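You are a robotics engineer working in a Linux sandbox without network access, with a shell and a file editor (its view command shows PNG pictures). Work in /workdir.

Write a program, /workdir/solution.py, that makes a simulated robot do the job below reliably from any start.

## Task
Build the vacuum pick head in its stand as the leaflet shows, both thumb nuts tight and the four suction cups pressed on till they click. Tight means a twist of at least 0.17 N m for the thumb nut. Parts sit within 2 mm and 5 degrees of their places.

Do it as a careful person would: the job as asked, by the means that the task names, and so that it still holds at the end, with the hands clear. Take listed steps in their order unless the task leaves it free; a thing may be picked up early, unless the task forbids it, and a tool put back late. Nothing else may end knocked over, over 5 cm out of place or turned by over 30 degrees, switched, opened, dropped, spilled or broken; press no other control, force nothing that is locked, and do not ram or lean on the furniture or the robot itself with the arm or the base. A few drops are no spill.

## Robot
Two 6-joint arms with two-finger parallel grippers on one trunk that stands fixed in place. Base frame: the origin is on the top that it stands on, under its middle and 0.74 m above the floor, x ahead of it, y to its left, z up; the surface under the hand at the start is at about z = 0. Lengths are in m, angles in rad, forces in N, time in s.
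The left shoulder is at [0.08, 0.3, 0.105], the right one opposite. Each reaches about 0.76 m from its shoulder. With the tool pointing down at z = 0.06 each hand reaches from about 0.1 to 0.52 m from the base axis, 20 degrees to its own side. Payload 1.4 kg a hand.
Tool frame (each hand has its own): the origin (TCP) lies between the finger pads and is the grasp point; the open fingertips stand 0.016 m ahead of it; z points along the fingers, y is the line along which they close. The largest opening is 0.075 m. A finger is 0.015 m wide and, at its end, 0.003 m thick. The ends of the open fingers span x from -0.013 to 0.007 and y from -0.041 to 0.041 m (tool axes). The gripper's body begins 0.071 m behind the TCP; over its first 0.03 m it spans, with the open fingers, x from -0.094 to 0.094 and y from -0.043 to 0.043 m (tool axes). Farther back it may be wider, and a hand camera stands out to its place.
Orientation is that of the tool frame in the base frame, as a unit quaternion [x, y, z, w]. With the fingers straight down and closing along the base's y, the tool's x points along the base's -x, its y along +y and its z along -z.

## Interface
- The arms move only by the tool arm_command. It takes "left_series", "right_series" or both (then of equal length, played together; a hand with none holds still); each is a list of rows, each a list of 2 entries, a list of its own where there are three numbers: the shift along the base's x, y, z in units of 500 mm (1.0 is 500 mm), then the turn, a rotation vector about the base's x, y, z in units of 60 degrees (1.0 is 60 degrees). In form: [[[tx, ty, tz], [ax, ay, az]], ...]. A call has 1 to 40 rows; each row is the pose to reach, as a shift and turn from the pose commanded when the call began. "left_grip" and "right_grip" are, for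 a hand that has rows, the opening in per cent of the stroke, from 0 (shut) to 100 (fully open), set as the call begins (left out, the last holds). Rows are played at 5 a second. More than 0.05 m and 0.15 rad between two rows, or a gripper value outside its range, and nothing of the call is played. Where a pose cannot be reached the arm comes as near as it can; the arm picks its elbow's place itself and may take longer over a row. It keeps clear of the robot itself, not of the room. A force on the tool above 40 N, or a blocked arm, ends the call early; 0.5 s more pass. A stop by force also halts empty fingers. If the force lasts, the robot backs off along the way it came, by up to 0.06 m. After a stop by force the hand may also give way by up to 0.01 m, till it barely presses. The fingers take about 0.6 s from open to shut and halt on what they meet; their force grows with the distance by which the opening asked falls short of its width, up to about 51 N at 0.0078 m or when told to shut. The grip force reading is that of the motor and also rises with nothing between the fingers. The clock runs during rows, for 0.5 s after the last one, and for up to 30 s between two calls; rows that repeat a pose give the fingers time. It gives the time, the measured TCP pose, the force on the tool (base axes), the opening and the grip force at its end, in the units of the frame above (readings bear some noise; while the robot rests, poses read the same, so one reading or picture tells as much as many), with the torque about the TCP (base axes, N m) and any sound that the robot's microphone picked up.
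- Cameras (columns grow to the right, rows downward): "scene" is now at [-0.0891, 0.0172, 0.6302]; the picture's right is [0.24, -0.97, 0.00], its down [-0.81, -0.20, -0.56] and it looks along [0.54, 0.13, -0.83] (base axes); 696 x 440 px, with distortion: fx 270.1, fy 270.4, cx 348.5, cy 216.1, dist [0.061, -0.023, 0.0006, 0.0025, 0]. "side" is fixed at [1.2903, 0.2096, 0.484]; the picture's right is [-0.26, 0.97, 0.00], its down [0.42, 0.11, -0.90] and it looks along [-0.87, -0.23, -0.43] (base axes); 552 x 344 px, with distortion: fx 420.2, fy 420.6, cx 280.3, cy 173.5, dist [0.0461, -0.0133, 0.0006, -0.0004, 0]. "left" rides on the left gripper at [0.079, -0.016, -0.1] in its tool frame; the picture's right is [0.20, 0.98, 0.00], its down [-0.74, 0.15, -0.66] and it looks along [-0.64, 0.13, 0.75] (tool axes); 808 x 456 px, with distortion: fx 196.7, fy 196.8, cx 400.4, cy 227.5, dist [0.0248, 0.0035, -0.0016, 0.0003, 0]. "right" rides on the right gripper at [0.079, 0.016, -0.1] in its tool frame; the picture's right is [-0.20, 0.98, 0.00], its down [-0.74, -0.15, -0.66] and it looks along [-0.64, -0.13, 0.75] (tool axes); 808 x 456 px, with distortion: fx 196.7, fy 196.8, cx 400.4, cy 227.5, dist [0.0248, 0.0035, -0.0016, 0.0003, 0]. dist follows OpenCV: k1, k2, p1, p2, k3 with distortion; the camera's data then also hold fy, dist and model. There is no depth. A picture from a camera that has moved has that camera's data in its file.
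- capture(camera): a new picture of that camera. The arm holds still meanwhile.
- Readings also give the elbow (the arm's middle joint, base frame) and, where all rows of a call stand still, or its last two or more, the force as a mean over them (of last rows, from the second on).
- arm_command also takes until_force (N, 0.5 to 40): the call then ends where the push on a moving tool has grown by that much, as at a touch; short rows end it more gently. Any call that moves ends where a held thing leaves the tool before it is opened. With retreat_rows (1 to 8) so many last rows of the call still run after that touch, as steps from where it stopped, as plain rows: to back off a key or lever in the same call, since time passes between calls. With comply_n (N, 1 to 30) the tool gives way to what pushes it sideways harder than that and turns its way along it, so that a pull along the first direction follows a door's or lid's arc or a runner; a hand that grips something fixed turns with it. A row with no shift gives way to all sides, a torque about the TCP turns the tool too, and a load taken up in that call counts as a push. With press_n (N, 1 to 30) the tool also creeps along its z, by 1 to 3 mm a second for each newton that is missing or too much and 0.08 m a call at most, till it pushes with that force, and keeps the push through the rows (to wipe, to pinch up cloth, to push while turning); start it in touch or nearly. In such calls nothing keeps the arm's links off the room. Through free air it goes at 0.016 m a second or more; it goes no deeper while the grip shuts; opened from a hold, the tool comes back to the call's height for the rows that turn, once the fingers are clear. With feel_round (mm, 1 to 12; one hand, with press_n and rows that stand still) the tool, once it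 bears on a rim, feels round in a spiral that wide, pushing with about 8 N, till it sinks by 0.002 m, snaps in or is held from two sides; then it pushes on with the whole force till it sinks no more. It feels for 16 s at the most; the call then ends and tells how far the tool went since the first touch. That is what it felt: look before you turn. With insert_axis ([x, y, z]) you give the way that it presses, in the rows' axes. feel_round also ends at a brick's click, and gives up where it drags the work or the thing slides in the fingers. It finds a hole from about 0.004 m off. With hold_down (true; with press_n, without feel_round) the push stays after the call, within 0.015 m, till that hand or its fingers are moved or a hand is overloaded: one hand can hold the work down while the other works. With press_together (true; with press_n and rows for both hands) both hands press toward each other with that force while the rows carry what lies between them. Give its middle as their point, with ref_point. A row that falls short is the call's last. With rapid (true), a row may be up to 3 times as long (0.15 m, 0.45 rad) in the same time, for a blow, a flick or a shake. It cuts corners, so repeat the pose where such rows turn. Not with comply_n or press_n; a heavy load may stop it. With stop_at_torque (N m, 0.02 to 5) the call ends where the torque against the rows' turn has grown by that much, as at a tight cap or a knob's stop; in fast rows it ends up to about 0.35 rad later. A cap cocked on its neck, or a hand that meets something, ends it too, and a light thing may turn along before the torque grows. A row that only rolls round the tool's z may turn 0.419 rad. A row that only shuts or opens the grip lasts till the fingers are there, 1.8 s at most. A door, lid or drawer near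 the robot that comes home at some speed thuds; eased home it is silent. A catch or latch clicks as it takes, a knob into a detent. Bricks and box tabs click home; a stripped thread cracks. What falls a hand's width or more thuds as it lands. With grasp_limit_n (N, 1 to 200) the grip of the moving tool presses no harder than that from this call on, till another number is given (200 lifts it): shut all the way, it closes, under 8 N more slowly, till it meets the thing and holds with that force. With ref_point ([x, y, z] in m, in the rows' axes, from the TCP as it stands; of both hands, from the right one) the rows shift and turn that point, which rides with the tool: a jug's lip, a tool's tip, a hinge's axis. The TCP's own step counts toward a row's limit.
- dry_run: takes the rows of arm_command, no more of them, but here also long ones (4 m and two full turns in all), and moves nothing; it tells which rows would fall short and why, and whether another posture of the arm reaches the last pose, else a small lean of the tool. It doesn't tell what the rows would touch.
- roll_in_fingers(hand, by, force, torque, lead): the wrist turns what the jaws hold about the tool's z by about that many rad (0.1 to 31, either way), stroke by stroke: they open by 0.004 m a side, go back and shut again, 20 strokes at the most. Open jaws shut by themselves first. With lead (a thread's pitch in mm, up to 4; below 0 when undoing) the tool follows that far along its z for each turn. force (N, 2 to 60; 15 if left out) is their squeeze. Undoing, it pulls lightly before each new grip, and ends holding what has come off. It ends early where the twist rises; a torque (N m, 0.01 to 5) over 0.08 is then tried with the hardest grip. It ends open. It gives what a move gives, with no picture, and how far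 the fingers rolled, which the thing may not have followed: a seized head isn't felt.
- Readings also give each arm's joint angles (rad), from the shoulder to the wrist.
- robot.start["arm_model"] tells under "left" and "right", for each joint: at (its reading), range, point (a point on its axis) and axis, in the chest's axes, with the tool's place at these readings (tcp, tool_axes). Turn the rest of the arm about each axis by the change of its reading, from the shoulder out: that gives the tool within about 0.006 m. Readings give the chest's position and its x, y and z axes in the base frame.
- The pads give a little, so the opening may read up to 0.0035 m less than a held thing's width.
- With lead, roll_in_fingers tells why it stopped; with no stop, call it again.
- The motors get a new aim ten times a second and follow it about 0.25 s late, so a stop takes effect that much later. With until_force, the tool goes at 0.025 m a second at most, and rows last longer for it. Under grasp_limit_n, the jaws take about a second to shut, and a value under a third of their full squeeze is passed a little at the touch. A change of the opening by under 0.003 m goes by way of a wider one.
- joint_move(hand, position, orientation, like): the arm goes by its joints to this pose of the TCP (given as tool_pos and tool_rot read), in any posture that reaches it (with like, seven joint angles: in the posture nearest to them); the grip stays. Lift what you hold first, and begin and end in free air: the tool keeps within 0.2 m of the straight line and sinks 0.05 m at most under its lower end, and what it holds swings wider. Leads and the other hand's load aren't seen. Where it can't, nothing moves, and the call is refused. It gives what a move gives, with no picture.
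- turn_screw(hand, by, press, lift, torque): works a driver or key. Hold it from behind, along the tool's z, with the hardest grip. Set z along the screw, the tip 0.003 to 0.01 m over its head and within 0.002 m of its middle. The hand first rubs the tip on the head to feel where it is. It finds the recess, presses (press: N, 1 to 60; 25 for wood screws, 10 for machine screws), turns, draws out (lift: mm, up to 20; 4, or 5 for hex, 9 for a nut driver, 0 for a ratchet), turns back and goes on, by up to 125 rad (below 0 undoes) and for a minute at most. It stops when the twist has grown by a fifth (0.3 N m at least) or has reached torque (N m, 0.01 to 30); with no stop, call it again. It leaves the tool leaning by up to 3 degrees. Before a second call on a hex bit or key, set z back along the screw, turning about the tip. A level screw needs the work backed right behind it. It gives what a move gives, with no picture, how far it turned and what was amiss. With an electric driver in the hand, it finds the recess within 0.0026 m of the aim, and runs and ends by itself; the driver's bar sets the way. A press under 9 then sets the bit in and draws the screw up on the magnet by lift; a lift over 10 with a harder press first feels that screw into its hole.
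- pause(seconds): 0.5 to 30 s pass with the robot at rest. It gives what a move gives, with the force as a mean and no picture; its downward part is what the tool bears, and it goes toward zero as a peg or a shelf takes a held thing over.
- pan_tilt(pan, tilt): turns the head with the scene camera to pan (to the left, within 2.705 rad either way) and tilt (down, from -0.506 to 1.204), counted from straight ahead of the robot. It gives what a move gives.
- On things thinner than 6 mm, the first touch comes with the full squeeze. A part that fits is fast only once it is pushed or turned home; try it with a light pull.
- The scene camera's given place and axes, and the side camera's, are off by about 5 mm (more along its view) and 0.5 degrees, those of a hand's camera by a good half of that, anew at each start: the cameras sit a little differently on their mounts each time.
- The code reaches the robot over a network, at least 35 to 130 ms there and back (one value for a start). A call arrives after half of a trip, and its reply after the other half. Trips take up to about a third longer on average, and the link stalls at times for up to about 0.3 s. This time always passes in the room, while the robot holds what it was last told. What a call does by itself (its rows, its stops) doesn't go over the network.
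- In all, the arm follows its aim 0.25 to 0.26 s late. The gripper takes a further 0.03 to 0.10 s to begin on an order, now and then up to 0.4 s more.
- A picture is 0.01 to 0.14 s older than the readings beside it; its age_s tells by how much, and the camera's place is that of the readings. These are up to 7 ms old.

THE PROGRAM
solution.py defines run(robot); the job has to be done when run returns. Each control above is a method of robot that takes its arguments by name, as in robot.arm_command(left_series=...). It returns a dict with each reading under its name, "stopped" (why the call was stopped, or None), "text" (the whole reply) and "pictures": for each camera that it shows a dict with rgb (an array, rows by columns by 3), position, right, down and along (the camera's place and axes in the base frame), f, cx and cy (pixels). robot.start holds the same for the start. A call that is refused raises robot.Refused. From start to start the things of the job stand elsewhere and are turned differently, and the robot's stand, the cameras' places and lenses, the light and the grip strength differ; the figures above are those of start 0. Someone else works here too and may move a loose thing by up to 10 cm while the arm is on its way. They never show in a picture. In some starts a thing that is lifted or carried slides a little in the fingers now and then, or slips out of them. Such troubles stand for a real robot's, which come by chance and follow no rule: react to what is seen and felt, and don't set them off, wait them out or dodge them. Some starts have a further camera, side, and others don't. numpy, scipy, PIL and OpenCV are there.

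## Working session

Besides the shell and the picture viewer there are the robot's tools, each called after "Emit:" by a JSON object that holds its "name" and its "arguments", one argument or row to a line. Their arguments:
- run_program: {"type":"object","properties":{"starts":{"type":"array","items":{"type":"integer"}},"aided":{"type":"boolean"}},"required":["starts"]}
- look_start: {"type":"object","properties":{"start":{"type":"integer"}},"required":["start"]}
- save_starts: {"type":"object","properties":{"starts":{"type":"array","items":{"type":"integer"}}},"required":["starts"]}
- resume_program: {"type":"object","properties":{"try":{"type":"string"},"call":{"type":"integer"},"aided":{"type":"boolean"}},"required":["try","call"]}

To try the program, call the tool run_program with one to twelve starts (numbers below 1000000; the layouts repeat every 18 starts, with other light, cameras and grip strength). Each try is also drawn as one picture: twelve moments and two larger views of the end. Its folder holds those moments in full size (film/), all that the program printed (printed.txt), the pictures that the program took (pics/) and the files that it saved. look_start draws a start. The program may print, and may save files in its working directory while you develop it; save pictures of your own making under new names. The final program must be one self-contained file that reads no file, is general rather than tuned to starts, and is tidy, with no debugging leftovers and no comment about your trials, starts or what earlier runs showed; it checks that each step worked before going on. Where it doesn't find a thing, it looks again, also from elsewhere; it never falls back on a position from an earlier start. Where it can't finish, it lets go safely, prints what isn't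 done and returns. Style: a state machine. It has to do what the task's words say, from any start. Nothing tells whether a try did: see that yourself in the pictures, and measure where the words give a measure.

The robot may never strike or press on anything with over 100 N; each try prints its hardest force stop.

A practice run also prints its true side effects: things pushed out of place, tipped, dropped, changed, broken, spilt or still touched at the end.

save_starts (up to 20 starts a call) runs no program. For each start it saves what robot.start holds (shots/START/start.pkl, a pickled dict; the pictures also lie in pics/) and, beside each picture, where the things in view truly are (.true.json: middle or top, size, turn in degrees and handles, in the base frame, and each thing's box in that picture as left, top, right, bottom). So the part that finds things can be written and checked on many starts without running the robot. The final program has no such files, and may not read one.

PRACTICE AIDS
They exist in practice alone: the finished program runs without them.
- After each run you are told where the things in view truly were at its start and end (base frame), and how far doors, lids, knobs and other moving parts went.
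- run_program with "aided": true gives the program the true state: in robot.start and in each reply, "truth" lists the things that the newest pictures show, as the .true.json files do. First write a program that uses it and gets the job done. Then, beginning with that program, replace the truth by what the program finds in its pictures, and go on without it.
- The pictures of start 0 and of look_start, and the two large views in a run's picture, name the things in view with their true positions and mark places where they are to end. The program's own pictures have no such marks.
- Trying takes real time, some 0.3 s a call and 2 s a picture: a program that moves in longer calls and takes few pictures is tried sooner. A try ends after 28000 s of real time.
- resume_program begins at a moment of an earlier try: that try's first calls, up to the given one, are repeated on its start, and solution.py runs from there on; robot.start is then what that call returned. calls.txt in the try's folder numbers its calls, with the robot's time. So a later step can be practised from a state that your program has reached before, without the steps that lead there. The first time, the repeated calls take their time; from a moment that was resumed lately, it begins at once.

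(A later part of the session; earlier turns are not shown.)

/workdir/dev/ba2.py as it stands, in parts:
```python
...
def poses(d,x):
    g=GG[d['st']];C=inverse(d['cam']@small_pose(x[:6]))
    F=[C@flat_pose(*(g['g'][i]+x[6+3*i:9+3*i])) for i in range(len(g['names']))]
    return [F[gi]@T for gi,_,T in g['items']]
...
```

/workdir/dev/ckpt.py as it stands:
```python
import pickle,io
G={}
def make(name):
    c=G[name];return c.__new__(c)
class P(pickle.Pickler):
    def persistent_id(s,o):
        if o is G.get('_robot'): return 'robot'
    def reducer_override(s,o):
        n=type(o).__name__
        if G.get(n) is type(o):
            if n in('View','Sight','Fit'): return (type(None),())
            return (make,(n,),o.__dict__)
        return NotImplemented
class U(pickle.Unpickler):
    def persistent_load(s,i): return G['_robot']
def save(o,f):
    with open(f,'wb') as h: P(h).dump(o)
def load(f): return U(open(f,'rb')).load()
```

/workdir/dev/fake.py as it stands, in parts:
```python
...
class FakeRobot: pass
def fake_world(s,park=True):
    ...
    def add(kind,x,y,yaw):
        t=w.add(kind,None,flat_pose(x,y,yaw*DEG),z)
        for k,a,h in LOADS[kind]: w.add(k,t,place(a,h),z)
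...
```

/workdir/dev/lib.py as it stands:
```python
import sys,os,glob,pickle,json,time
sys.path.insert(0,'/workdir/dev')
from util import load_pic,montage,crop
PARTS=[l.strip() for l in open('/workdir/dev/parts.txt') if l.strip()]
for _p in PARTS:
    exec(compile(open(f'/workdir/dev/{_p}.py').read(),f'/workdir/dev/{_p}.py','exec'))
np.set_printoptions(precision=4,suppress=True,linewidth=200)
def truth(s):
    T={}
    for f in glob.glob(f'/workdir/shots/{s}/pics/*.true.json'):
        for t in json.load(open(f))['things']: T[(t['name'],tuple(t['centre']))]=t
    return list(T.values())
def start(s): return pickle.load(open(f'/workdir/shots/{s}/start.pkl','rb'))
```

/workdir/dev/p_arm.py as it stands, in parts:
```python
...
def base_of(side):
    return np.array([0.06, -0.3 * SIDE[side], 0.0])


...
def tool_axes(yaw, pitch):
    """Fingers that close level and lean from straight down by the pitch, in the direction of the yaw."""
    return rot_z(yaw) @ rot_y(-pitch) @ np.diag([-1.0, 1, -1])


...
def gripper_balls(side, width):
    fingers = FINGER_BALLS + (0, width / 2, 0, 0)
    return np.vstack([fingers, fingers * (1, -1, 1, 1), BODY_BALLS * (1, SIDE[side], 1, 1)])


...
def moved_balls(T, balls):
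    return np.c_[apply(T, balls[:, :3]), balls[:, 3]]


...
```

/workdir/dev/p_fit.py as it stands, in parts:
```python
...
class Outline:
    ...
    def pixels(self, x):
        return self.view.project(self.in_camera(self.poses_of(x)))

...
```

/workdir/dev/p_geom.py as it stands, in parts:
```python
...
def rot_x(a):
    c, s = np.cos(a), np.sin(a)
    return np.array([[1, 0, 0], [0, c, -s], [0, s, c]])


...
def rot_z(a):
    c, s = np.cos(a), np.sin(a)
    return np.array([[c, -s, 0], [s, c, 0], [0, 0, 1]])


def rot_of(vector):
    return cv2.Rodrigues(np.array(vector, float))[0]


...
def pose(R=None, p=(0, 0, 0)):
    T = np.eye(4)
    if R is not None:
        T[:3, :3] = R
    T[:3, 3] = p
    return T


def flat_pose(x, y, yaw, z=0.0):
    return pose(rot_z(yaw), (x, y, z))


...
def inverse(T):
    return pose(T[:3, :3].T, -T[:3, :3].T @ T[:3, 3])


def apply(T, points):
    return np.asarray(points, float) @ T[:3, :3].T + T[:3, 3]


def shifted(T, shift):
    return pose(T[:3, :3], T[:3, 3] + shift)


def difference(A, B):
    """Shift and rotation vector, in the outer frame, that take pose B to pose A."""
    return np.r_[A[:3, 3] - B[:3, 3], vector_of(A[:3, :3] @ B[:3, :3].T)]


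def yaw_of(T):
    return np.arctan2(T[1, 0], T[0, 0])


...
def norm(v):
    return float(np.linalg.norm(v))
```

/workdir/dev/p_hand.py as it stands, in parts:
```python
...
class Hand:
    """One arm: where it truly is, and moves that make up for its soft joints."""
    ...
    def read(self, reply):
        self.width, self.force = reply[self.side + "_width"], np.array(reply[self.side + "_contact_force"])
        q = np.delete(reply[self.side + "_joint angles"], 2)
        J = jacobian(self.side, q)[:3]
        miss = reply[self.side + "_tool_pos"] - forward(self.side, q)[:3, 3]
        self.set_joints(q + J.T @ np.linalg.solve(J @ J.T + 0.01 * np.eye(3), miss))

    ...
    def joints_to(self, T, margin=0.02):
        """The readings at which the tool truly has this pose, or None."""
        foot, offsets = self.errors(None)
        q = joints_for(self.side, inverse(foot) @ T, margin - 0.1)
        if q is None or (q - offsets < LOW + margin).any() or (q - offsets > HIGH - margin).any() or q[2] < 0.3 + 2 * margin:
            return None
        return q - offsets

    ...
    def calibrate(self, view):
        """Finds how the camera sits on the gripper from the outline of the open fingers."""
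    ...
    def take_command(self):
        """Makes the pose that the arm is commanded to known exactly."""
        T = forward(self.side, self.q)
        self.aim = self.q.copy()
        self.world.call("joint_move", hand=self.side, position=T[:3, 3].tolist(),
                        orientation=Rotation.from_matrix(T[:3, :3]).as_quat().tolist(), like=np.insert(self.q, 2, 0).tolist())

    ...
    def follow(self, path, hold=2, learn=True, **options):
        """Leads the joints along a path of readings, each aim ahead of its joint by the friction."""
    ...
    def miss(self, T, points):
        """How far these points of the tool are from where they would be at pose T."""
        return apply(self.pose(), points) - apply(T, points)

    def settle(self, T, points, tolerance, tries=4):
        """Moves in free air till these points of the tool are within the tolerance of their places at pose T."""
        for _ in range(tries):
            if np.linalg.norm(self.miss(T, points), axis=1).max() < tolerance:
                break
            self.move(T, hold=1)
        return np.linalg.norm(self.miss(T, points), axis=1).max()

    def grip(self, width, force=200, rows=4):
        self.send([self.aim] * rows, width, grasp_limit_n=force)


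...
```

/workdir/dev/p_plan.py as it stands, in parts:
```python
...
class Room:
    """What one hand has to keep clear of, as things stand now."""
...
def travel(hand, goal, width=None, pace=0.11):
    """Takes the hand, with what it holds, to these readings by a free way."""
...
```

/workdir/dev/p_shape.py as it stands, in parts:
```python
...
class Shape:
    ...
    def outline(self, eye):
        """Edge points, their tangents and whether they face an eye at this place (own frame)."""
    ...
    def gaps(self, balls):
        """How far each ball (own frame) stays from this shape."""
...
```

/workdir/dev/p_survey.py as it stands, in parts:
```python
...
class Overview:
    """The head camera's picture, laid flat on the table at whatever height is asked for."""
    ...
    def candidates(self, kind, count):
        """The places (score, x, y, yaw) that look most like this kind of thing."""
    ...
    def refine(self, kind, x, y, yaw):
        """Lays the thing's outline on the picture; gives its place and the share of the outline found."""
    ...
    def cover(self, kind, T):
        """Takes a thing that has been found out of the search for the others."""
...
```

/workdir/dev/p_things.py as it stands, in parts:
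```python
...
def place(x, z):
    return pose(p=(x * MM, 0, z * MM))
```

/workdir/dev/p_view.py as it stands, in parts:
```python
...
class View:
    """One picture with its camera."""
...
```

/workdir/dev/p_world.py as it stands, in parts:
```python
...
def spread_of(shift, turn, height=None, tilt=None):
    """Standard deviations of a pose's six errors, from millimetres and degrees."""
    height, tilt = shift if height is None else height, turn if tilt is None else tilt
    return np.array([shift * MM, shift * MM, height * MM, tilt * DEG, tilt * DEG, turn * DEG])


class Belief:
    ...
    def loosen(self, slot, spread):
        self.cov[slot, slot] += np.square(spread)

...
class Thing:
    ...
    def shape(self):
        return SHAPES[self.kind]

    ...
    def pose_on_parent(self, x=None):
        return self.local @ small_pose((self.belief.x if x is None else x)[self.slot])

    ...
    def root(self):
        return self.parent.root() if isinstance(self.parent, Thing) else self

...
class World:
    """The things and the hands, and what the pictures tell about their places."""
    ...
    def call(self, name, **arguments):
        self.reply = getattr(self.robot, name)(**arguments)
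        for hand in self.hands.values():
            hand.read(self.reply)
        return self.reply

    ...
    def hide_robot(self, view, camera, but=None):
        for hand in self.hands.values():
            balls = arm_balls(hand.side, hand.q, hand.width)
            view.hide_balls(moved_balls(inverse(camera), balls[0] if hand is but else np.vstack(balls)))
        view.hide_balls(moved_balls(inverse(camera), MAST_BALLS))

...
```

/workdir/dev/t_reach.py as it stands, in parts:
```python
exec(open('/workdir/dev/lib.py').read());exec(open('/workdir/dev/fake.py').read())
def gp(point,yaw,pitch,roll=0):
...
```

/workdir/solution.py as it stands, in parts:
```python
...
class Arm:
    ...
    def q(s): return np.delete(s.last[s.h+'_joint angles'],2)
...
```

```bash
cd /workdir/dev; cat > p_grasp.py <<'EOF'

# ---------------------------------------------------------------- ways to hold the parts

class Grasp:
    """A way to hold a part: where the fingertips pinch it (mm), and how the tool leans and turns on it."""

    def __init__(self, at, width, pitch, yaw=None, roll=0.0, flat=False, cost=0.0):
        self.at, self.width, self.pitch, self.yaw, self.roll = np.array(at) * MM, width * MM, pitch, yaw, roll
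        self.flat, self.cost = flat, cost
        self.tip = np.array([1.5 + 5 * np.sin(pitch), 0, 14]) * MM

    def tool(self, part_pose, heading=None, roll=0.0):
        """The tool's pose on the part; on a round part it has the heading, in the base frame, that is given."""
        yaw = heading - yaw_of(part_pose) if self.yaw is None else self.yaw
        R = rot_z(yaw) @ rot_x(roll) @ tool_axes(0, self.pitch)
        return part_pose @ pose(R, self.at - R @ self.tip)


def grasps_for(kind):
    pitches = np.arange(-25, 75, 5) * DEG
    if kind in ("stem", "cup", "nut"):
        height, width = {"stem": (15, 12), "cup": (8.5, 20), "nut": (6, 24)}[kind]
        return [Grasp((0, 0, height), width, pitch, cost=abs(pitch - 10 * DEG)) for pitch in pitches]
    grasps = []
    width, height = (36, 6) if kind == "bar" else (30, 3)
    for x in (0, -20, 20, -40, 40, -60, 60, -75, 75, -90, 90):
        for yaw in (0, np.pi):
            for roll in np.array([0] if kind == "bar" else [0, -10, 10, -20, 20, -30, 30]) * DEG:
                z = height + 8 * (kind == "bar" and abs(x) > 50)
                grasps += [Grasp((x, 0, z), width, pitch, yaw, roll, True, abs(pitch - 10 * DEG) + abs(x) / 60 + 4 * abs(roll))
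                           for pitch in pitches]
    if kind == "bar":
        grasps += [Grasp((x, 0, BAR_HEIGHT + 5), 8, pitch, yaw, cost=2 + abs(pitch) + 0.5 * abs(np.sin(yaw)))
                   for x in STUDS for yaw in np.arange(0, 360, 15) * DEG for pitch in pitches[5:]]
    return sorted(grasps, key=lambda grasp: grasp.cost)


class Station:
    """A place where a hand takes or leaves a part, with the poses that the tool can have there."""

    def __init__(self, hand, part, poses, lift, taking):
        self.hand, self.poses, self.lift, self.taking = hand, poses, lift, taking
        self.room, self.part = Room(hand, but=[part]), part

    def cost(self, grasp, part_pose, heading):
        tool = grasp.tool(part_pose, heading, grasp.roll * self.taking)
        path = [self.hand.joints_to(shifted(tool, h * UP), 0.05) for h in (0, self.lift)]
        if any(q is None for q in path):
            return np.inf
        opening = grasp.width + SPARE_OPENING
        body = moved_balls(inverse(part_pose) @ tool, gripper_balls(self.hand.side, opening)[2 * len(FINGER_BALLS):])
        gap = min(self.room.gap(path[0], opening), self.room.gap(path[1], opening), self.part.shape.gaps(body).min())
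        if gap < 0.0005:
            return np.inf
        margin = min(min((q - LOW).min(), (HIGH - q).min(), q[2] - 0.3) for q in path)
        return 0.002 / (gap + 0.001) + 0.05 / margin + 0.1 * abs(path[0][5]) + 0.2 * abs(path[0][4] - np.pi / 2)

    def best(self, grasp):
        """The cost, part pose and heading of the best way to be here with this grasp."""
        out = self.poses[0][:3, 3] - base_of(self.hand.side)
        headings = [None] if grasp.yaw is not None else np.arctan2(out[1], out[0]) + np.arange(-120, 121, 10) * DEG
        return min(((self.cost(grasp, T, heading), T, heading) for T in self.poses for heading in headings), key=lambda c: c[0])


class Carry:
    """The best way for one hand to take a part from where it is to one of some poses."""

    def __init__(self, world, part, goals):
        self.cost = np.inf
        for hand in world.hands.values():
            source = Station(hand, part, [part.pose()], LIFT[part.kind], True)
            target = Station(hand, part, goals, HOVER[part.kind], False)
            for grasp in sorted(grasps_for(part.kind), key=lambda g: g.cost):
                if grasp.cost > self.cost:
                    break
                taking = source.best(grasp)
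                if grasp.cost + taking[0] < self.cost:
                    leaving = target.best(grasp)
                    if grasp.cost + taking[0] + leaving[0] < self.cost:
                        self.cost, self.hand, self.grasp = grasp.cost + taking[0] + leaving[0], hand, grasp
                        self.take_heading, self.goal, self.leave_heading = taking[2], leaving[1], leaving[2]


SPARE_OPENING = 0.012
LIFT = {"bar": 0.04, "plate": 0.03, "stem": 0.036, "cup": 0.025, "nut": 0.025}
HOVER = {"bar": 0.03, "plate": 0.058, "stem": 0.03, "cup": 0.025, "nut": 0.03}

EOF
cat > p_job.py <<'EOF'

# ---------------------------------------------------------------- the job

FOLDED = np.array([0, -0.7, 2.0, 1.3, np.pi / 2, 0])
SWUNG_OUT = np.array([-1.75, 0, 1.5, 1.3, np.pi / 2, 0])
SEARCH_ORDER = ("leaflet", "stand", "plate rest", "board", "block", "bar rest", "nut")


class Job:
    def __init__(self, robot):
        self.world = World(robot)
        self.head_slot = self.world.belief.add(spread_of(6, 0.6))

    def fold(self, hand, goal):
        count = int(np.abs(goal - hand.q).max() / 0.1) + 2
        hand.follow(list(np.linspace(hand.q, goal, count)[1:]), hold=3)

    def prepare(self):
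        world = self.world
        for hand in world.hands.values():
            hand.calibrate(View(world.reply["pictures"][hand.side]) if "pictures" in world.reply and hand.side in world.reply["pictures"]
                           else world.view(hand.side))
        for hand in world.hands.values():
            hand.take_command()
            self.fold(hand, np.r_[hand.q[0], FOLDED[1:]])
        self.fold(world.hands["left"], SWUNG_OUT)
        return "survey"

    def survey(self):
        world = self.world
        world.call("pan_tilt", pan=0.15, tilt=1.03)
        view = world.view("scene")
        world.hide_robot(view, view.told)
        overview = Overview(view, view.told)
        for kind in SEARCH_ORDER:
            found = []
            for score, *guess in overview.candidates(kind, 3):
                at, support = overview.refine(kind, *guess)
                found.append((score + support, score, support, at))
            for total, score, support, at in sorted(found, key=lambda f: -f[0])[:2 if kind == "nut" else 1]:
                print(kind, round(score, 2), round(support, 2), at)
                thing = world.add(kind, None, flat_pose(*at), spread_of(9, 1.0 * (kind != "nut"), 0, 0))
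                for load, along, z in LOADS[kind]:
                    world.add(load, thing, place(along, z), spread_of(0.3, 0.3 * (load in ("bar", "plate")), 0, 0))
                overview.cover(kind, flat_pose(*at))
        return "bar"

    def line_up(self, hand, goal, points, tolerance, looks=4):
        for _ in range(looks):
            self.world.look(hand)
            if np.linalg.norm(hand.miss(goal(), points), axis=1).max() < tolerance:
                return True
            hand.settle(goal(), points, 0.7 * tolerance)
        return False

    def take(self, part, carry):
        world, hand, grasp = self.world, carry.hand, carry.grasp

        def goal(height=0.0):
            return shifted(grasp.tool(part.pose(), carry.take_heading, grasp.roll), height * UP)
        travel(hand, hand.joints_to(goal(LIFT[part.kind])), grasp.width + SPARE_OPENING)
        world.belief.loosen(part.root().slot, spread_of(2, 1.0 * (part.kind != "nut"), 0, 0))
        world.look(hand)
        hand.settle(goal(LIFT[part.kind] - 0.006), [grasp.tip], 0.002, 2)
        hand.move(goal(0.002))
        self.line_up(hand, goal, [grasp.tip], 0.0012)
        hand.grip(0, GRIP[part.kind], 7)
        world.look(hand)
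        local = inverse(hand.pose()) @ part.pose()
        across = local[:3, 1] * np.sign(local[1, 1]) if grasp.flat else np.array([0, 1.0, 0]) - local[1, 2] * local[:3, 2]
        R = rot_of(np.cross(across / norm(across), (0, 1, 0))) @ local[:3, :3]
        part.put(hand, pose(R, apply(local, grasp.at) * (1, 0, 1) - R @ grasp.at), np.zeros(6))
        hand.held = part
        self.loosen_hold(hand, 1.0)
        hand.lag.loosen(0.01 * (part.kind in ("bar", "plate")))
        hand.move(shifted(hand.pose(), LIFT[part.kind] * UP))
        world.look(hand)

    def loosen_hold(self, hand, amount):
        at = inverse(hand.held.pose_on_parent()) @ pose(p=(2 * MM, 0, 6 * MM))
        turned = np.cross(at[:3, 3], at[:3, :3].T).T
        A = np.block([[at[:3, :3], turned], [np.zeros((3, 3)), at[:3, :3]]]) * amount * np.r_[np.array([1, 0.3, 1]) * MM, np.array([0.5, 2, 0.5]) * DEG]
        self.world.belief.cov[np.ix_(hand.held.slot, hand.held.slot)] += A @ A.T

    def holding(self, hand, carry, part_pose):
        """The tool's pose that brings the held part to this pose."""
        local = hand.held.pose_on_parent()
        if carry.leave_heading is not None:
            y = (part_pose @ inverse(local))[:3, 1]
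            part_pose = part_pose @ pose(rot_z(carry.leave_heading - np.arctan2(-y[0], y[1])))
        return part_pose @ inverse(local)

    def put(self, part, carry, parent, local, entry, points):
        world, hand = self.world, carry.hand
        if carry.leave_heading is None and (parent.pose() @ local)[:3, 0] @ carry.goal[:3, 0] < 0:
            local = local @ pose(rot_z(np.pi))

        def goal(height=0.0):
            return shifted(self.holding(hand, carry, parent.pose() @ local), height * UP)
        travel(hand, hand.joints_to(goal(HOVER[part.kind])))
        self.loosen_hold(hand, 0.5)
        world.look(hand)
        points = apply(part.pose_on_parent(), np.array(points) * MM)
        hand.move(goal(entry + 0.004))
        self.line_up(hand, lambda: goal(entry + 0.003), points, 0.001)
        for height in np.linspace(entry + 0.003, -0.002, int(entry / 0.005) + 3)[1:]:
            hand.move(goal(height), 0.02, learn=False)
        world.look(hand)
        hand.grip(hand.width + SPARE_OPENING, 200)
        part.put(parent, local, spread_of(1.5, 1, 2, 2))
        hand.held = None
        hand.move(shifted(hand.pose(), HOVER[part.kind] * UP))
        world.look(hand)
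        print("seated", part.kind, world.belief.x[part.slot] * 1000)

    def transfer(self, part, parent, local, entry, points):
        goals = [parent.pose() @ local]
        carry = Carry(self.world, part, goals + [goals[0] @ pose(rot_z(np.pi))] * (part.kind in ("bar", "plate")))
        g = carry.grasp
        print("carry", part.kind, carry.hand.side, round(carry.cost, 2), g.at, round(g.pitch / DEG), g.yaw, g.roll, carry.take_heading, carry.leave_heading)
        other = self.world.other(carry.hand)
        if other.q[1] > -0.5 and other.q[0] > -1.5:
            travel(other, FOLDED if other.side == "right" else SWUNG_OUT)
        self.take(part, carry)
        self.put(part, carry, parent, local, entry, points)

    def bar(self):
        self.transfer(self.world.one("bar"), self.world.one("stand"), place(0, POCKET_FLOOR), 0.010, [(-90, 0, 0), (90, 0, 0)])
        return "stem"

    def stem(self):
        bar = self.world.one("bar")
        stems = [s for s in self.world.all("stem") if s.parent is not bar]
        hand = self.world.hands["right"]
        holes = sorted(HOLES, key=lambda x: -norm((bar.pose() @ place(x, 0))[:3, 3] - stems[0].pose()[:3, 3]))
        self.transfer(stems[0], bar, place(holes[4 - len(stems)], BAR_HEIGHT), SPIGOT * MM, [(0, 0, -SPIGOT)])
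        return "stem" if len(stems) > 1 else "plate"

    def plate(self):
        self.transfer(self.world.one("plate"), self.world.one("bar"), place(0, BAR_HEIGHT + FLANGE), 0.042, [(-60, 0, 0), (60, 0, 0)])
        return None


GRIP = {"bar": 200, "plate": 200, "stem": 30, "cup": 25, "nut": 30}


def run(robot):
    job, state = Job(robot), "prepare"
    while state:
        state = getattr(job, state)()
EOF
cat > dev_tail.py <<'EOF'

# ================= development only =================
import sys as _sys, time as _time, pickle as _pickle, traceback as _tb
_sys.path.insert(0, '/workdir/dev')
import ckpt as _ck
np.set_printoptions(precision=3, suppress=True, linewidth=220)
def _f(v, k=1000, n=1): return '[' + ' '.join(f'{x*k:.{n}f}' for x in np.ravel(v)) + ']'
class _Robot:
    def __init__(s, r, n): s.r, s.start, s.Refused, s.n, s.truth, s.t, s.log = r, r.start, r.Refused, n, None, 0, []
    def __getattr__(s, name):
        def f(**k):
            rep = getattr(s.r, name)(**k); s.n += 1
            s.truth = rep.get('truth', s.truth); s.t = rep.get('time', s.t)
            s.log.append((s.n, name, k, {a: b for a, b in rep.items() if a not in ('pictures', 'truth', 'arm_model')}))
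            extra = [l for l in rep['text'].split('\n') if not l.startswith(('left_', 'right_', 'time', 'chest', 'head', 'truth', 'Picture', 'picture', 'ok', 'OK')) and 'joints allow' not in l and l.strip()]
            if name != 'capture' and (rep['stopped'] or extra): print(f'  #{s.n} {name} !!', rep['stopped'], str(extra)[:400])
            return rep
        return f
_send = Hand.send
def send(self, aims, width=None, **o):
    q0 = self.q.copy(); ok = _send(self, aims, width, **o); r = self.world.robot
    print(f'  #{r.n} t{r.t:.0f} {self.side[0]} n{len(aims)} p{_f(self.pose()[:3,3])} dq{_f(self.q-q0,n=0)} lag{_f(self.aim-self.q,n=0)} F{_f(self.force,1,0)} w{self.width*1000:.1f}' + (f' {({k:v for k,v in o.items() if "series" not in k})}' if o else ''))
    return ok
Hand.send = send
_move = Hand.move
def move(self, T, *a, **o):
    ok = _move(self, T, *a, **o); d = difference(self.pose(), T)
    print(f'      miss{_f(d[:3])} {_f(d[3:],1/DEG)}'); return ok
Hand.move = move
_NAMES = {'bar': 'vacuum bar', 'plate': 'keeper plate', 'stem': 'cup stem', 'cup': 'suction cup', 'nut': 'thumb nut', 'block': 'stem block', 'board': 'peg board'}
_MID = {'bar': 11, 'plate': 4, 'stem': 15.5, 'cup': 11, 'nut': 8, 'block': 10, 'board': 8}
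def _truth(world, t):
    T = world.robot.truth; T = T['things'] if isinstance(T, dict) else T
    if not T or t.kind not in _NAMES: return ''
    c = apply(t.pose(), (0, 0, _MID[t.kind] * MM)); m = [x for x in T if x['name'] == _NAMES[t.kind]]
    if not m: return ''
    x = min(m, key=lambda x: norm(x['centre'] - c))
    return f" true{_f(x['centre'],n=0)} yaw{x['yaw']} tilt{x['tilt']} err{_f(c-x['centre'])}"
_look = World.look
def look(self, hand, *a, **k):
    p0 = hand.pose(); t0 = _time.process_time(); s = _look(self, hand, *a, **k); d = difference(hand.pose(), p0); fit = s.fit; n = self.robot.n
    sup = ' '.join(f'{t.kind[:2]}{s.support(t)[0]:.1f}/{s.support(t)[1]:.0f}' for t in s.things if s.support(t)[1] > 12 and norm(t.pose()[:3,3]-hand.pose()[:3,3]) < .13)
    print(f'  #{n} LOOK {hand.side[0]} sup{fit.support()[0]:.2f} z{fit.surprise:.1f} jump{_f(d[:3])}{_f(d[3:],1/DEG)} {sup} cpu{_time.process_time()-t0:.1f}')
    if hand.held is not None:
        t = hand.held; L = t.pose_on_parent()
        print(f'      held {t.kind} at{_f(t.pose()[:3,3])} up{_f(t.pose()[:2,2],1/DEG)} yaw{yaw_of(t.pose())/DEG:.1f} inhand{_f(L[:3,3])} x{_f(self.belief.x[t.slot])}' + _truth(self, t))
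    if _OVERLAY and len(fit.owner):
        im = cv2.resize(s.view.rgb, None, fx=2, fy=2, interpolation=cv2.INTER_CUBIC).clip(0, 255).astype(np.uint8)
        for uv, f in zip(fit.outline.pixels(fit.x), fit.found):
            cv2.circle(im, tuple((((uv + .5) * 2 - .5) * 16).round().astype(int).tolist()), 11, (0, 255, 0) if f else (255, 0, 0), -1, cv2.LINE_AA, 4)
        cv2.imwrite(f'ov{n:04d}.jpg', im[:700, 300:1316][::-1, ::-1, ::-1], [cv2.IMWRITE_JPEG_QUALITY, 88])
    return s
World.look = look
def run(robot):
    r = _Robot(robot, _RESUME[1] if _RESUME else 0); _ck.G.update(globals()); _ck.G['_robot'] = r; t0 = _time.time()
    r.truth = robot.start.get('truth')
    if _RESUME: job, state = _ck.load(_RESUME[0])
    else: job, state = Job(r), 'prepare'
    try:
        if _HOOK: state = _HOOK(job, state)
        while state and state != _STOP:
            print(f'=== {state} #{r.n} t{r.t:.0f} real{_time.time()-t0:.0f}'); _ck.save((job, state), f'ck{r.n:04d}.pkl')
            state = job.step(state) if hasattr(job, 'step') else getattr(job, state)()
        print(f'=== END {state} #{r.n} t{r.t:.0f} real{_time.time()-t0:.0f}'); _ck.save((job, state), f'ck{r.n:04d}.pkl')
        if hasattr(job, 'finish') and not state: job.finish()
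    except Exception: print(_tb.format_exc())
    for h in job.world.hands.values(): print(h.side, 'foot', _f(job.world.belief.x[h.foot_slot]), 'off', _f(job.world.belief.x[h.offset_slot]), 'lag', _f(h.lag.state.T, n=0))
    _pickle.dump(r.log, open('log.pkl', 'wb'))
EOF
cat > build.py <<'EOF'
import sys,re,glob
a=dict(x.split('=') for x in sys.argv[1:] if '=' in x)
src=open('/workdir/dev/p_head.py').read() if glob.glob('/workdir/dev/p_head.py') else ''
for p in open('/workdir/dev/parts.txt').read().split(): src+=open(f'/workdir/dev/{p}.py').read().strip('\n')+'\n\n\n'
src=src.rstrip('\n')+'\n'
if 'final' not in sys.argv:
    res=None
    if 'ck' in a:
        run,n=a['ck'].split(':');res=(glob.glob(f'/workdir/runs/{run}*/ck{int(n):04d}.pkl')[0],int(n));print(res)
    src+=f"\n_RESUME={res!r}\n_STOP={a.get('stop')!r}\n_OVERLAY={a.get('ov','1')=='1'}\n_HOOK=None\n"
    tail=open('/workdir/dev/dev_tail.py').read()
    if 'quiet' not in a or a['quiet']=='1':
        tail+='''
_out=open('trace.txt','w');_print=print
def print(*a,**k):
    _print(*a,file=_out,flush=True)
    if not str(a[0]).startswith(' ') and not str(a[0]).startswith(('=== ','carry','seated')) or str(a[0]).startswith('=== END'): _print(*a)
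'''
    src+=tail
    if 'hook' in a: src+='\n'+open('/workdir/dev/'+a['hook']).read()+'\n_HOOK=hook\n'
open('/workdir/solution.py','w').write(src);compile(src,'solution.py','exec');print(len(src.split('\n')),'lines')
EOF
printf 'p_geom\np_shape\np_view\np_fit\np_things\np_arm\np_survey\np_world\np_hand\np_plan\np_grasp\np_job\n' > parts.txt
cat > t_plan.py <<'EOF'
exec(open('/workdir/dev/lib.py').read());exec(open('/workdir/dev/fake.py').read())
def show(w,part,parent,local):
    t=time.time();g=[parent.pose()@local];c=Carry(w,part,g+[g[0]@pose(rot_z(np.pi))]*(part.kind in('bar','plate')));part.put(parent,local,np.zeros(6))
    if c.cost==np.inf: return part.kind+' NONE'
    G=c.grasp;return f"{part.kind[:2]}:{c.hand.side[0]} {c.cost:.1f} p{G.pitch/DEG:.0f}"+(f" x{G.at[0]*1e3:.0f} y{G.yaw/DEG:.0f} r{G.roll/DEG:.0f}" if G.yaw is not None else '')+f'({time.time()-t:.0f}s)'
for s in map(int,sys.argv[1:]):
    w=fake_world(s);w.hands['left'].q=SWUNG_OUT.copy();w.hands['right'].q=FOLDED.copy();bar=w.one('bar');o=[show(w,bar,w.one('stand'),place(0,44))]
    holes=sorted(HOLES,key=lambda x:-norm((bar.pose()@place(x,0))[:3,3]-w.one('block').pose()[:3,3]))
    for p,x in zip(w.all('stem'),holes): o.append(show(w,p,bar,place(x,22)))
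    o.append(show(w,w.one('plate'),bar,place(0,25)))
    for p,x in zip(w.all('nut'),STUDS): o.append(show(w,p,bar,place(x,42)))
    for p,x in zip(w.all('cup'),holes): o.append(show(w,p,bar,place(x,22+36)))
    print(s,' | '.join(o),flush=True)
EOF
export OMP_NUM_THREADS=1 OPENBLAS_NUM_THREADS=1; time (python3 t_plan.py 9 14 7 17 > /tmp/a.txt 2>&1 & python3 t_plan.py 0 1 6 11 > /tmp/b.txt 2>&1; wait); cat /tmp/a.txt /tmp/b.txt; python3 build.py
```

```text
9 ba:l 0.6 p10 x0 y0 r0(0s) | st:r 0.6 p15(4s) | st:r 0.7 p15(5s) | st:r 0.6 p10(5s) | st:r 0.6 p10(5s) | pl:l 1.0 p10 x0 y180 r0(2s) | nu:l 0.9 p10(7s) | nu:r 0.9 p10(5s) | cu:r 0.9 p20(6s) | cu:r 0.9 p15(4s) | cu:r 0.9 p15(5s) | cu:r 0.9 p10(4s)
14 ba:l 0.5 p10 x0 y0 r0(0s) | st:r 0.6 p15(6s) | st:r 0.7 p15(6s) | st:r 0.6 p10(6s) | st:r 0.6 p10(6s) | pl:l 1.0 p10 x0 y180 r0(1s) | nu:l 1.0 p15(5s) | nu:r 1.0 p10(4s) | cu:l 0.8 p15(8s) | cu:r 0.8 p15(7s) | cu:r 0.8 p15(6s) | cu:r 0.8 p10(4s)
7 ba:l 1.7 p50 x0 y180 r0(0s) | st:l 0.6 p15(5s) | st:l 0.6 p10(6s) | st:l 0.6 p10(7s) | st:l 0.7 p10(7s) | pl:l 1.2 p30 x0 y180 r0(1s) | nu:l 0.9 p10(6s) | nu:l 1.1 p5(6s) | cu:l 0.7 p10(7s) | cu:l 0.8 p10(8s) | cu:l 0.8 p10(8s) | cu:l 0.8 p10(8s)
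17 ba:l 3.8 p50 x88 y120 r0(2s) | st:l 0.6 p10(6s) | st:l 0.7 p10(9s) | st:l 0.7 p10(9s) | st:l 0.7 p15(8s) | pl:l 1.1 p10 x0 y180 r0(1s) | nu:l 0.9 p15(8s) | nu:l 0.9 p10(7s) | cu:l 0.7 p15(8s) | cu:l 0.9 p15(8s) | cu:l 0.9 p10(8s) | cu:l 0.9 p10(8s)
0 ba:l 3.6 p65 x75 y180 r0(1s) | st:l 0.9 p35(4s) | st:l 0.8 p30(5s) | st:l 0.8 p30(5s) | st:l 0.8 p25(4s) | pl:l 2.5 p55 x0 y180 r-10(2s) | nu:l 1.4 p45(5s) | nu:l 1.0 p20(5s) | cu:l 1.1 p40(6s) | cu:l 1.0 p35(7s) | cu:l 1.0 p30(6s) | cu:l 0.9 p25(6s)
1 ba:r 2.3 p55 x40 y180 r0(1s) | st:l 0.9 p35(7s) | st:l 0.8 p30(7s) | st:l 0.8 p30(6s) | st:l 0.8 p25(4s) | pl:l 5.2 p55 x40 y180 r-30(3s) | nu:l 1.5 p45(6s) | nu:l 1.0 p20(6s) | cu:l 1.1 p40(9s) | cu:l 1.0 p35(6s) | cu:l 1.0 p30(5s) | cu:l 0.9 p25(5s)
6 ba:r 2.8 p65 x60 y180 r0(1s) | st:l 0.9 p35(6s) | st:l 0.8 p30(6s) | st:l 0.8 p30(6s) | st:l 0.8 p25(5s) | pl:l 2.4 p55 x40 y180 r0(2s) | nu:l 1.6 p45(6s) | nu:l 1.0 p20(8s) | cu:l 1.1 p40(8s) | cu:l 1.1 p35(6s) | cu:l 1.0 p30(8s) | cu:l 1.0 p25(7s)
11 ba:l 3.7 p50 x88 y195 r0(2s) | st:l 0.7 p25(9s) | st:l 0.7 p20(8s) | st:l 0.7 p20(8s) | st:l 0.7 p15(7s) | pl:l 1.5 p50 x0 y180 r0(1s) | nu:l 1.3 p30(5s) | nu:l 0.9 p10(9s) | cu:l 0.9 p25(9s) | cu:l 0.9 p25(10s) | cu:l 0.9 p20(9s) | cu:l 0.8 p20(7s)
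1485 lines
real	4m32.260s
user	8m51.330s
sys	0m0.364s
```

Emit:
{"name": "run_program", "arguments": {
  "starts": [9],
  "aided": true
}}

```text
start 9: the program ran to its end; ended at 149 s after 76 calls; force stops 0; side effects: head stem3 is still touched; picture: runs/007_start9/film.png
truly, at the start (base frame, m): vacuum bar middle [0.377, 0.284, 0.045], turned -91.0 degrees; keeper plate middle [0.233, 0.31, 0.018], turned -93.0 degrees; cup stem middle [0.298, -0.146, 0.036], turned -81.0 degrees; cup stem middle [0.306, -0.196, 0.036], turned -81.0 degrees; cup stem middle [0.315, -0.245, 0.036], turned -81.0 degrees; cup stem middle [0.323, -0.294, 0.036], turned -81.0 degrees; suction cup middle [0.23, -0.203, 0.021], turned -101.0 degrees; suction cup middle [0.221, -0.252, 0.021], turned -101.0 degrees; suction cup middle [0.211, -0.301, 0.021], turned -101.0 degrees; suction cup middle [0.202, -0.35, 0.021], turned -101.0 degrees; thumb nut middle [0.136, -0.106, 0.008], turned 31.0 degrees; thumb nut middle [0.03, -0.183, 0.008], turned 2.0 degrees; bar rest middle [0.377, 0.284, 0.017], turned -91.0 degrees; stem block middle [0.31, -0.22, 0.01], turned -81.0 degrees; plate rest middle [0.233, 0.31, 0.007], turned -93.0 degrees; peg board middle [0.216, -0.277, 0.008], turned -101.0 degrees
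truly, at the end (base frame, m): vacuum bar middle [0.195, 0.07, 0.056], turned 90.0 degrees; keeper plate middle [0.233, 0.31, 0.018], turned -93.0 degrees; cup stem middle [0.298, -0.146, 0.036], turned -80.0 degrees; cup stem middle [0.307, -0.195, 0.036], turned -80.0 degrees; cup stem middle [0.316, -0.245, 0.036], turned -80.0 degrees; cup stem middle [0.195, 0.112, 0.125], turned -69.0 degrees; suction cup middle [0.23, -0.203, 0.021], turned -101.0 degrees; suction cup middle [0.221, -0.252, 0.021], turned -101.0 degrees; suction cup middle [0.211, -0.301, 0.021], turned -101.0 degrees; suction cup middle [0.202, -0.35, 0.021], turned -101.0 degrees; thumb nut middle [0.136, -0.106, 0.008], turned 31.0 degrees; thumb nut middle [0.03, -0.183, 0.008], turned 2.0 degrees; peg board middle [0.216, -0.277, 0.008], turned -101.0 degrees; stem block middle [0.311, -0.22, 0.01], turned -80.0 degrees; plate rest middle [0.233, 0.31, 0.007], turned -93.0 degrees; bar rest middle [0.377, 0.284, 0.017], turned -91.0 degrees
leaflet 0.76 1.0 [ 0.558 -0.035  4.735]
stand 0.7 0.89 [0.203 0.08  1.563]
plate rest 0.91 0.84 [0.244 0.323 1.505]
board 0.88 0.81 [ 0.221 -0.269  1.374]
block 0.96 0.89 [ 0.316 -0.213  1.727]
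bar rest 0.8 0.94 [0.39  0.295 1.537]
nut 0.93 0.85 [ 0.142 -0.098  0.   ]
nut 0.83 0.92 [ 0.034 -0.174  0.   ]
Traceback (most recent call last):
  File "solution.py", line 1474, in run
    state = job.step(state) if hasattr(job, 'step') else getattr(job, state)()
                                                         ~~~~~~~~~~~~~~~~~~~^^
  File "solution.py", line 1392, in stem
    self.transfer(stems[0], bar, place(holes[4 - len(stems)], BAR_HEIGHT), SPIGOT * MM, [(0, 0, -SPIGOT)])
    ~~~~~~~~~~~~~^^^^^^^^^^^^^^^^^^^^^^^^^^^^^^^^^^^^^^^^^^^^^^^^^^^^^^^^^^^^^^^^^^^^^^^^^^^^^^^^^^^^^^^^^
  File "solution.py", line 1381, in transfer
    self.put(part, carry, parent, local, entry, points)
    ~~~~~~~~^^^^^^^^^^^^^^^^^^^^^^^^^^^^^^^^^^^^^^^^^^^
  File "solution.py", line 1356, in put
    travel(hand, hand.joints_to(goal(HOVER[part.kind])))
    ~~~~~~^^^^^^^^^^^^^^^^^^^^^^^^^^^^^^^^^^^^^^^^^^^^^^
  File "solution.py", line 1168, in travel
    raise Trouble("the arm was stopped on its way")
<run_path>.Trouble: the arm was stopped on its way

left foot [1.1 5.1 -0.5 -0.3 -22.7 -0.2] off [9.7 14.3 1.1 -27.5 9.5 76.3] lag [-1 -5 -10 3 2 -2 7 23 20 17 14 11]
right foot [0.0 0.0 0.0 0.0 0.0 0.0] off [0.0 0.0 0.0 0.0 0.0 0.0] lag [0 16 -6 2 -4 6 9 16 13 15 13 13]
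```

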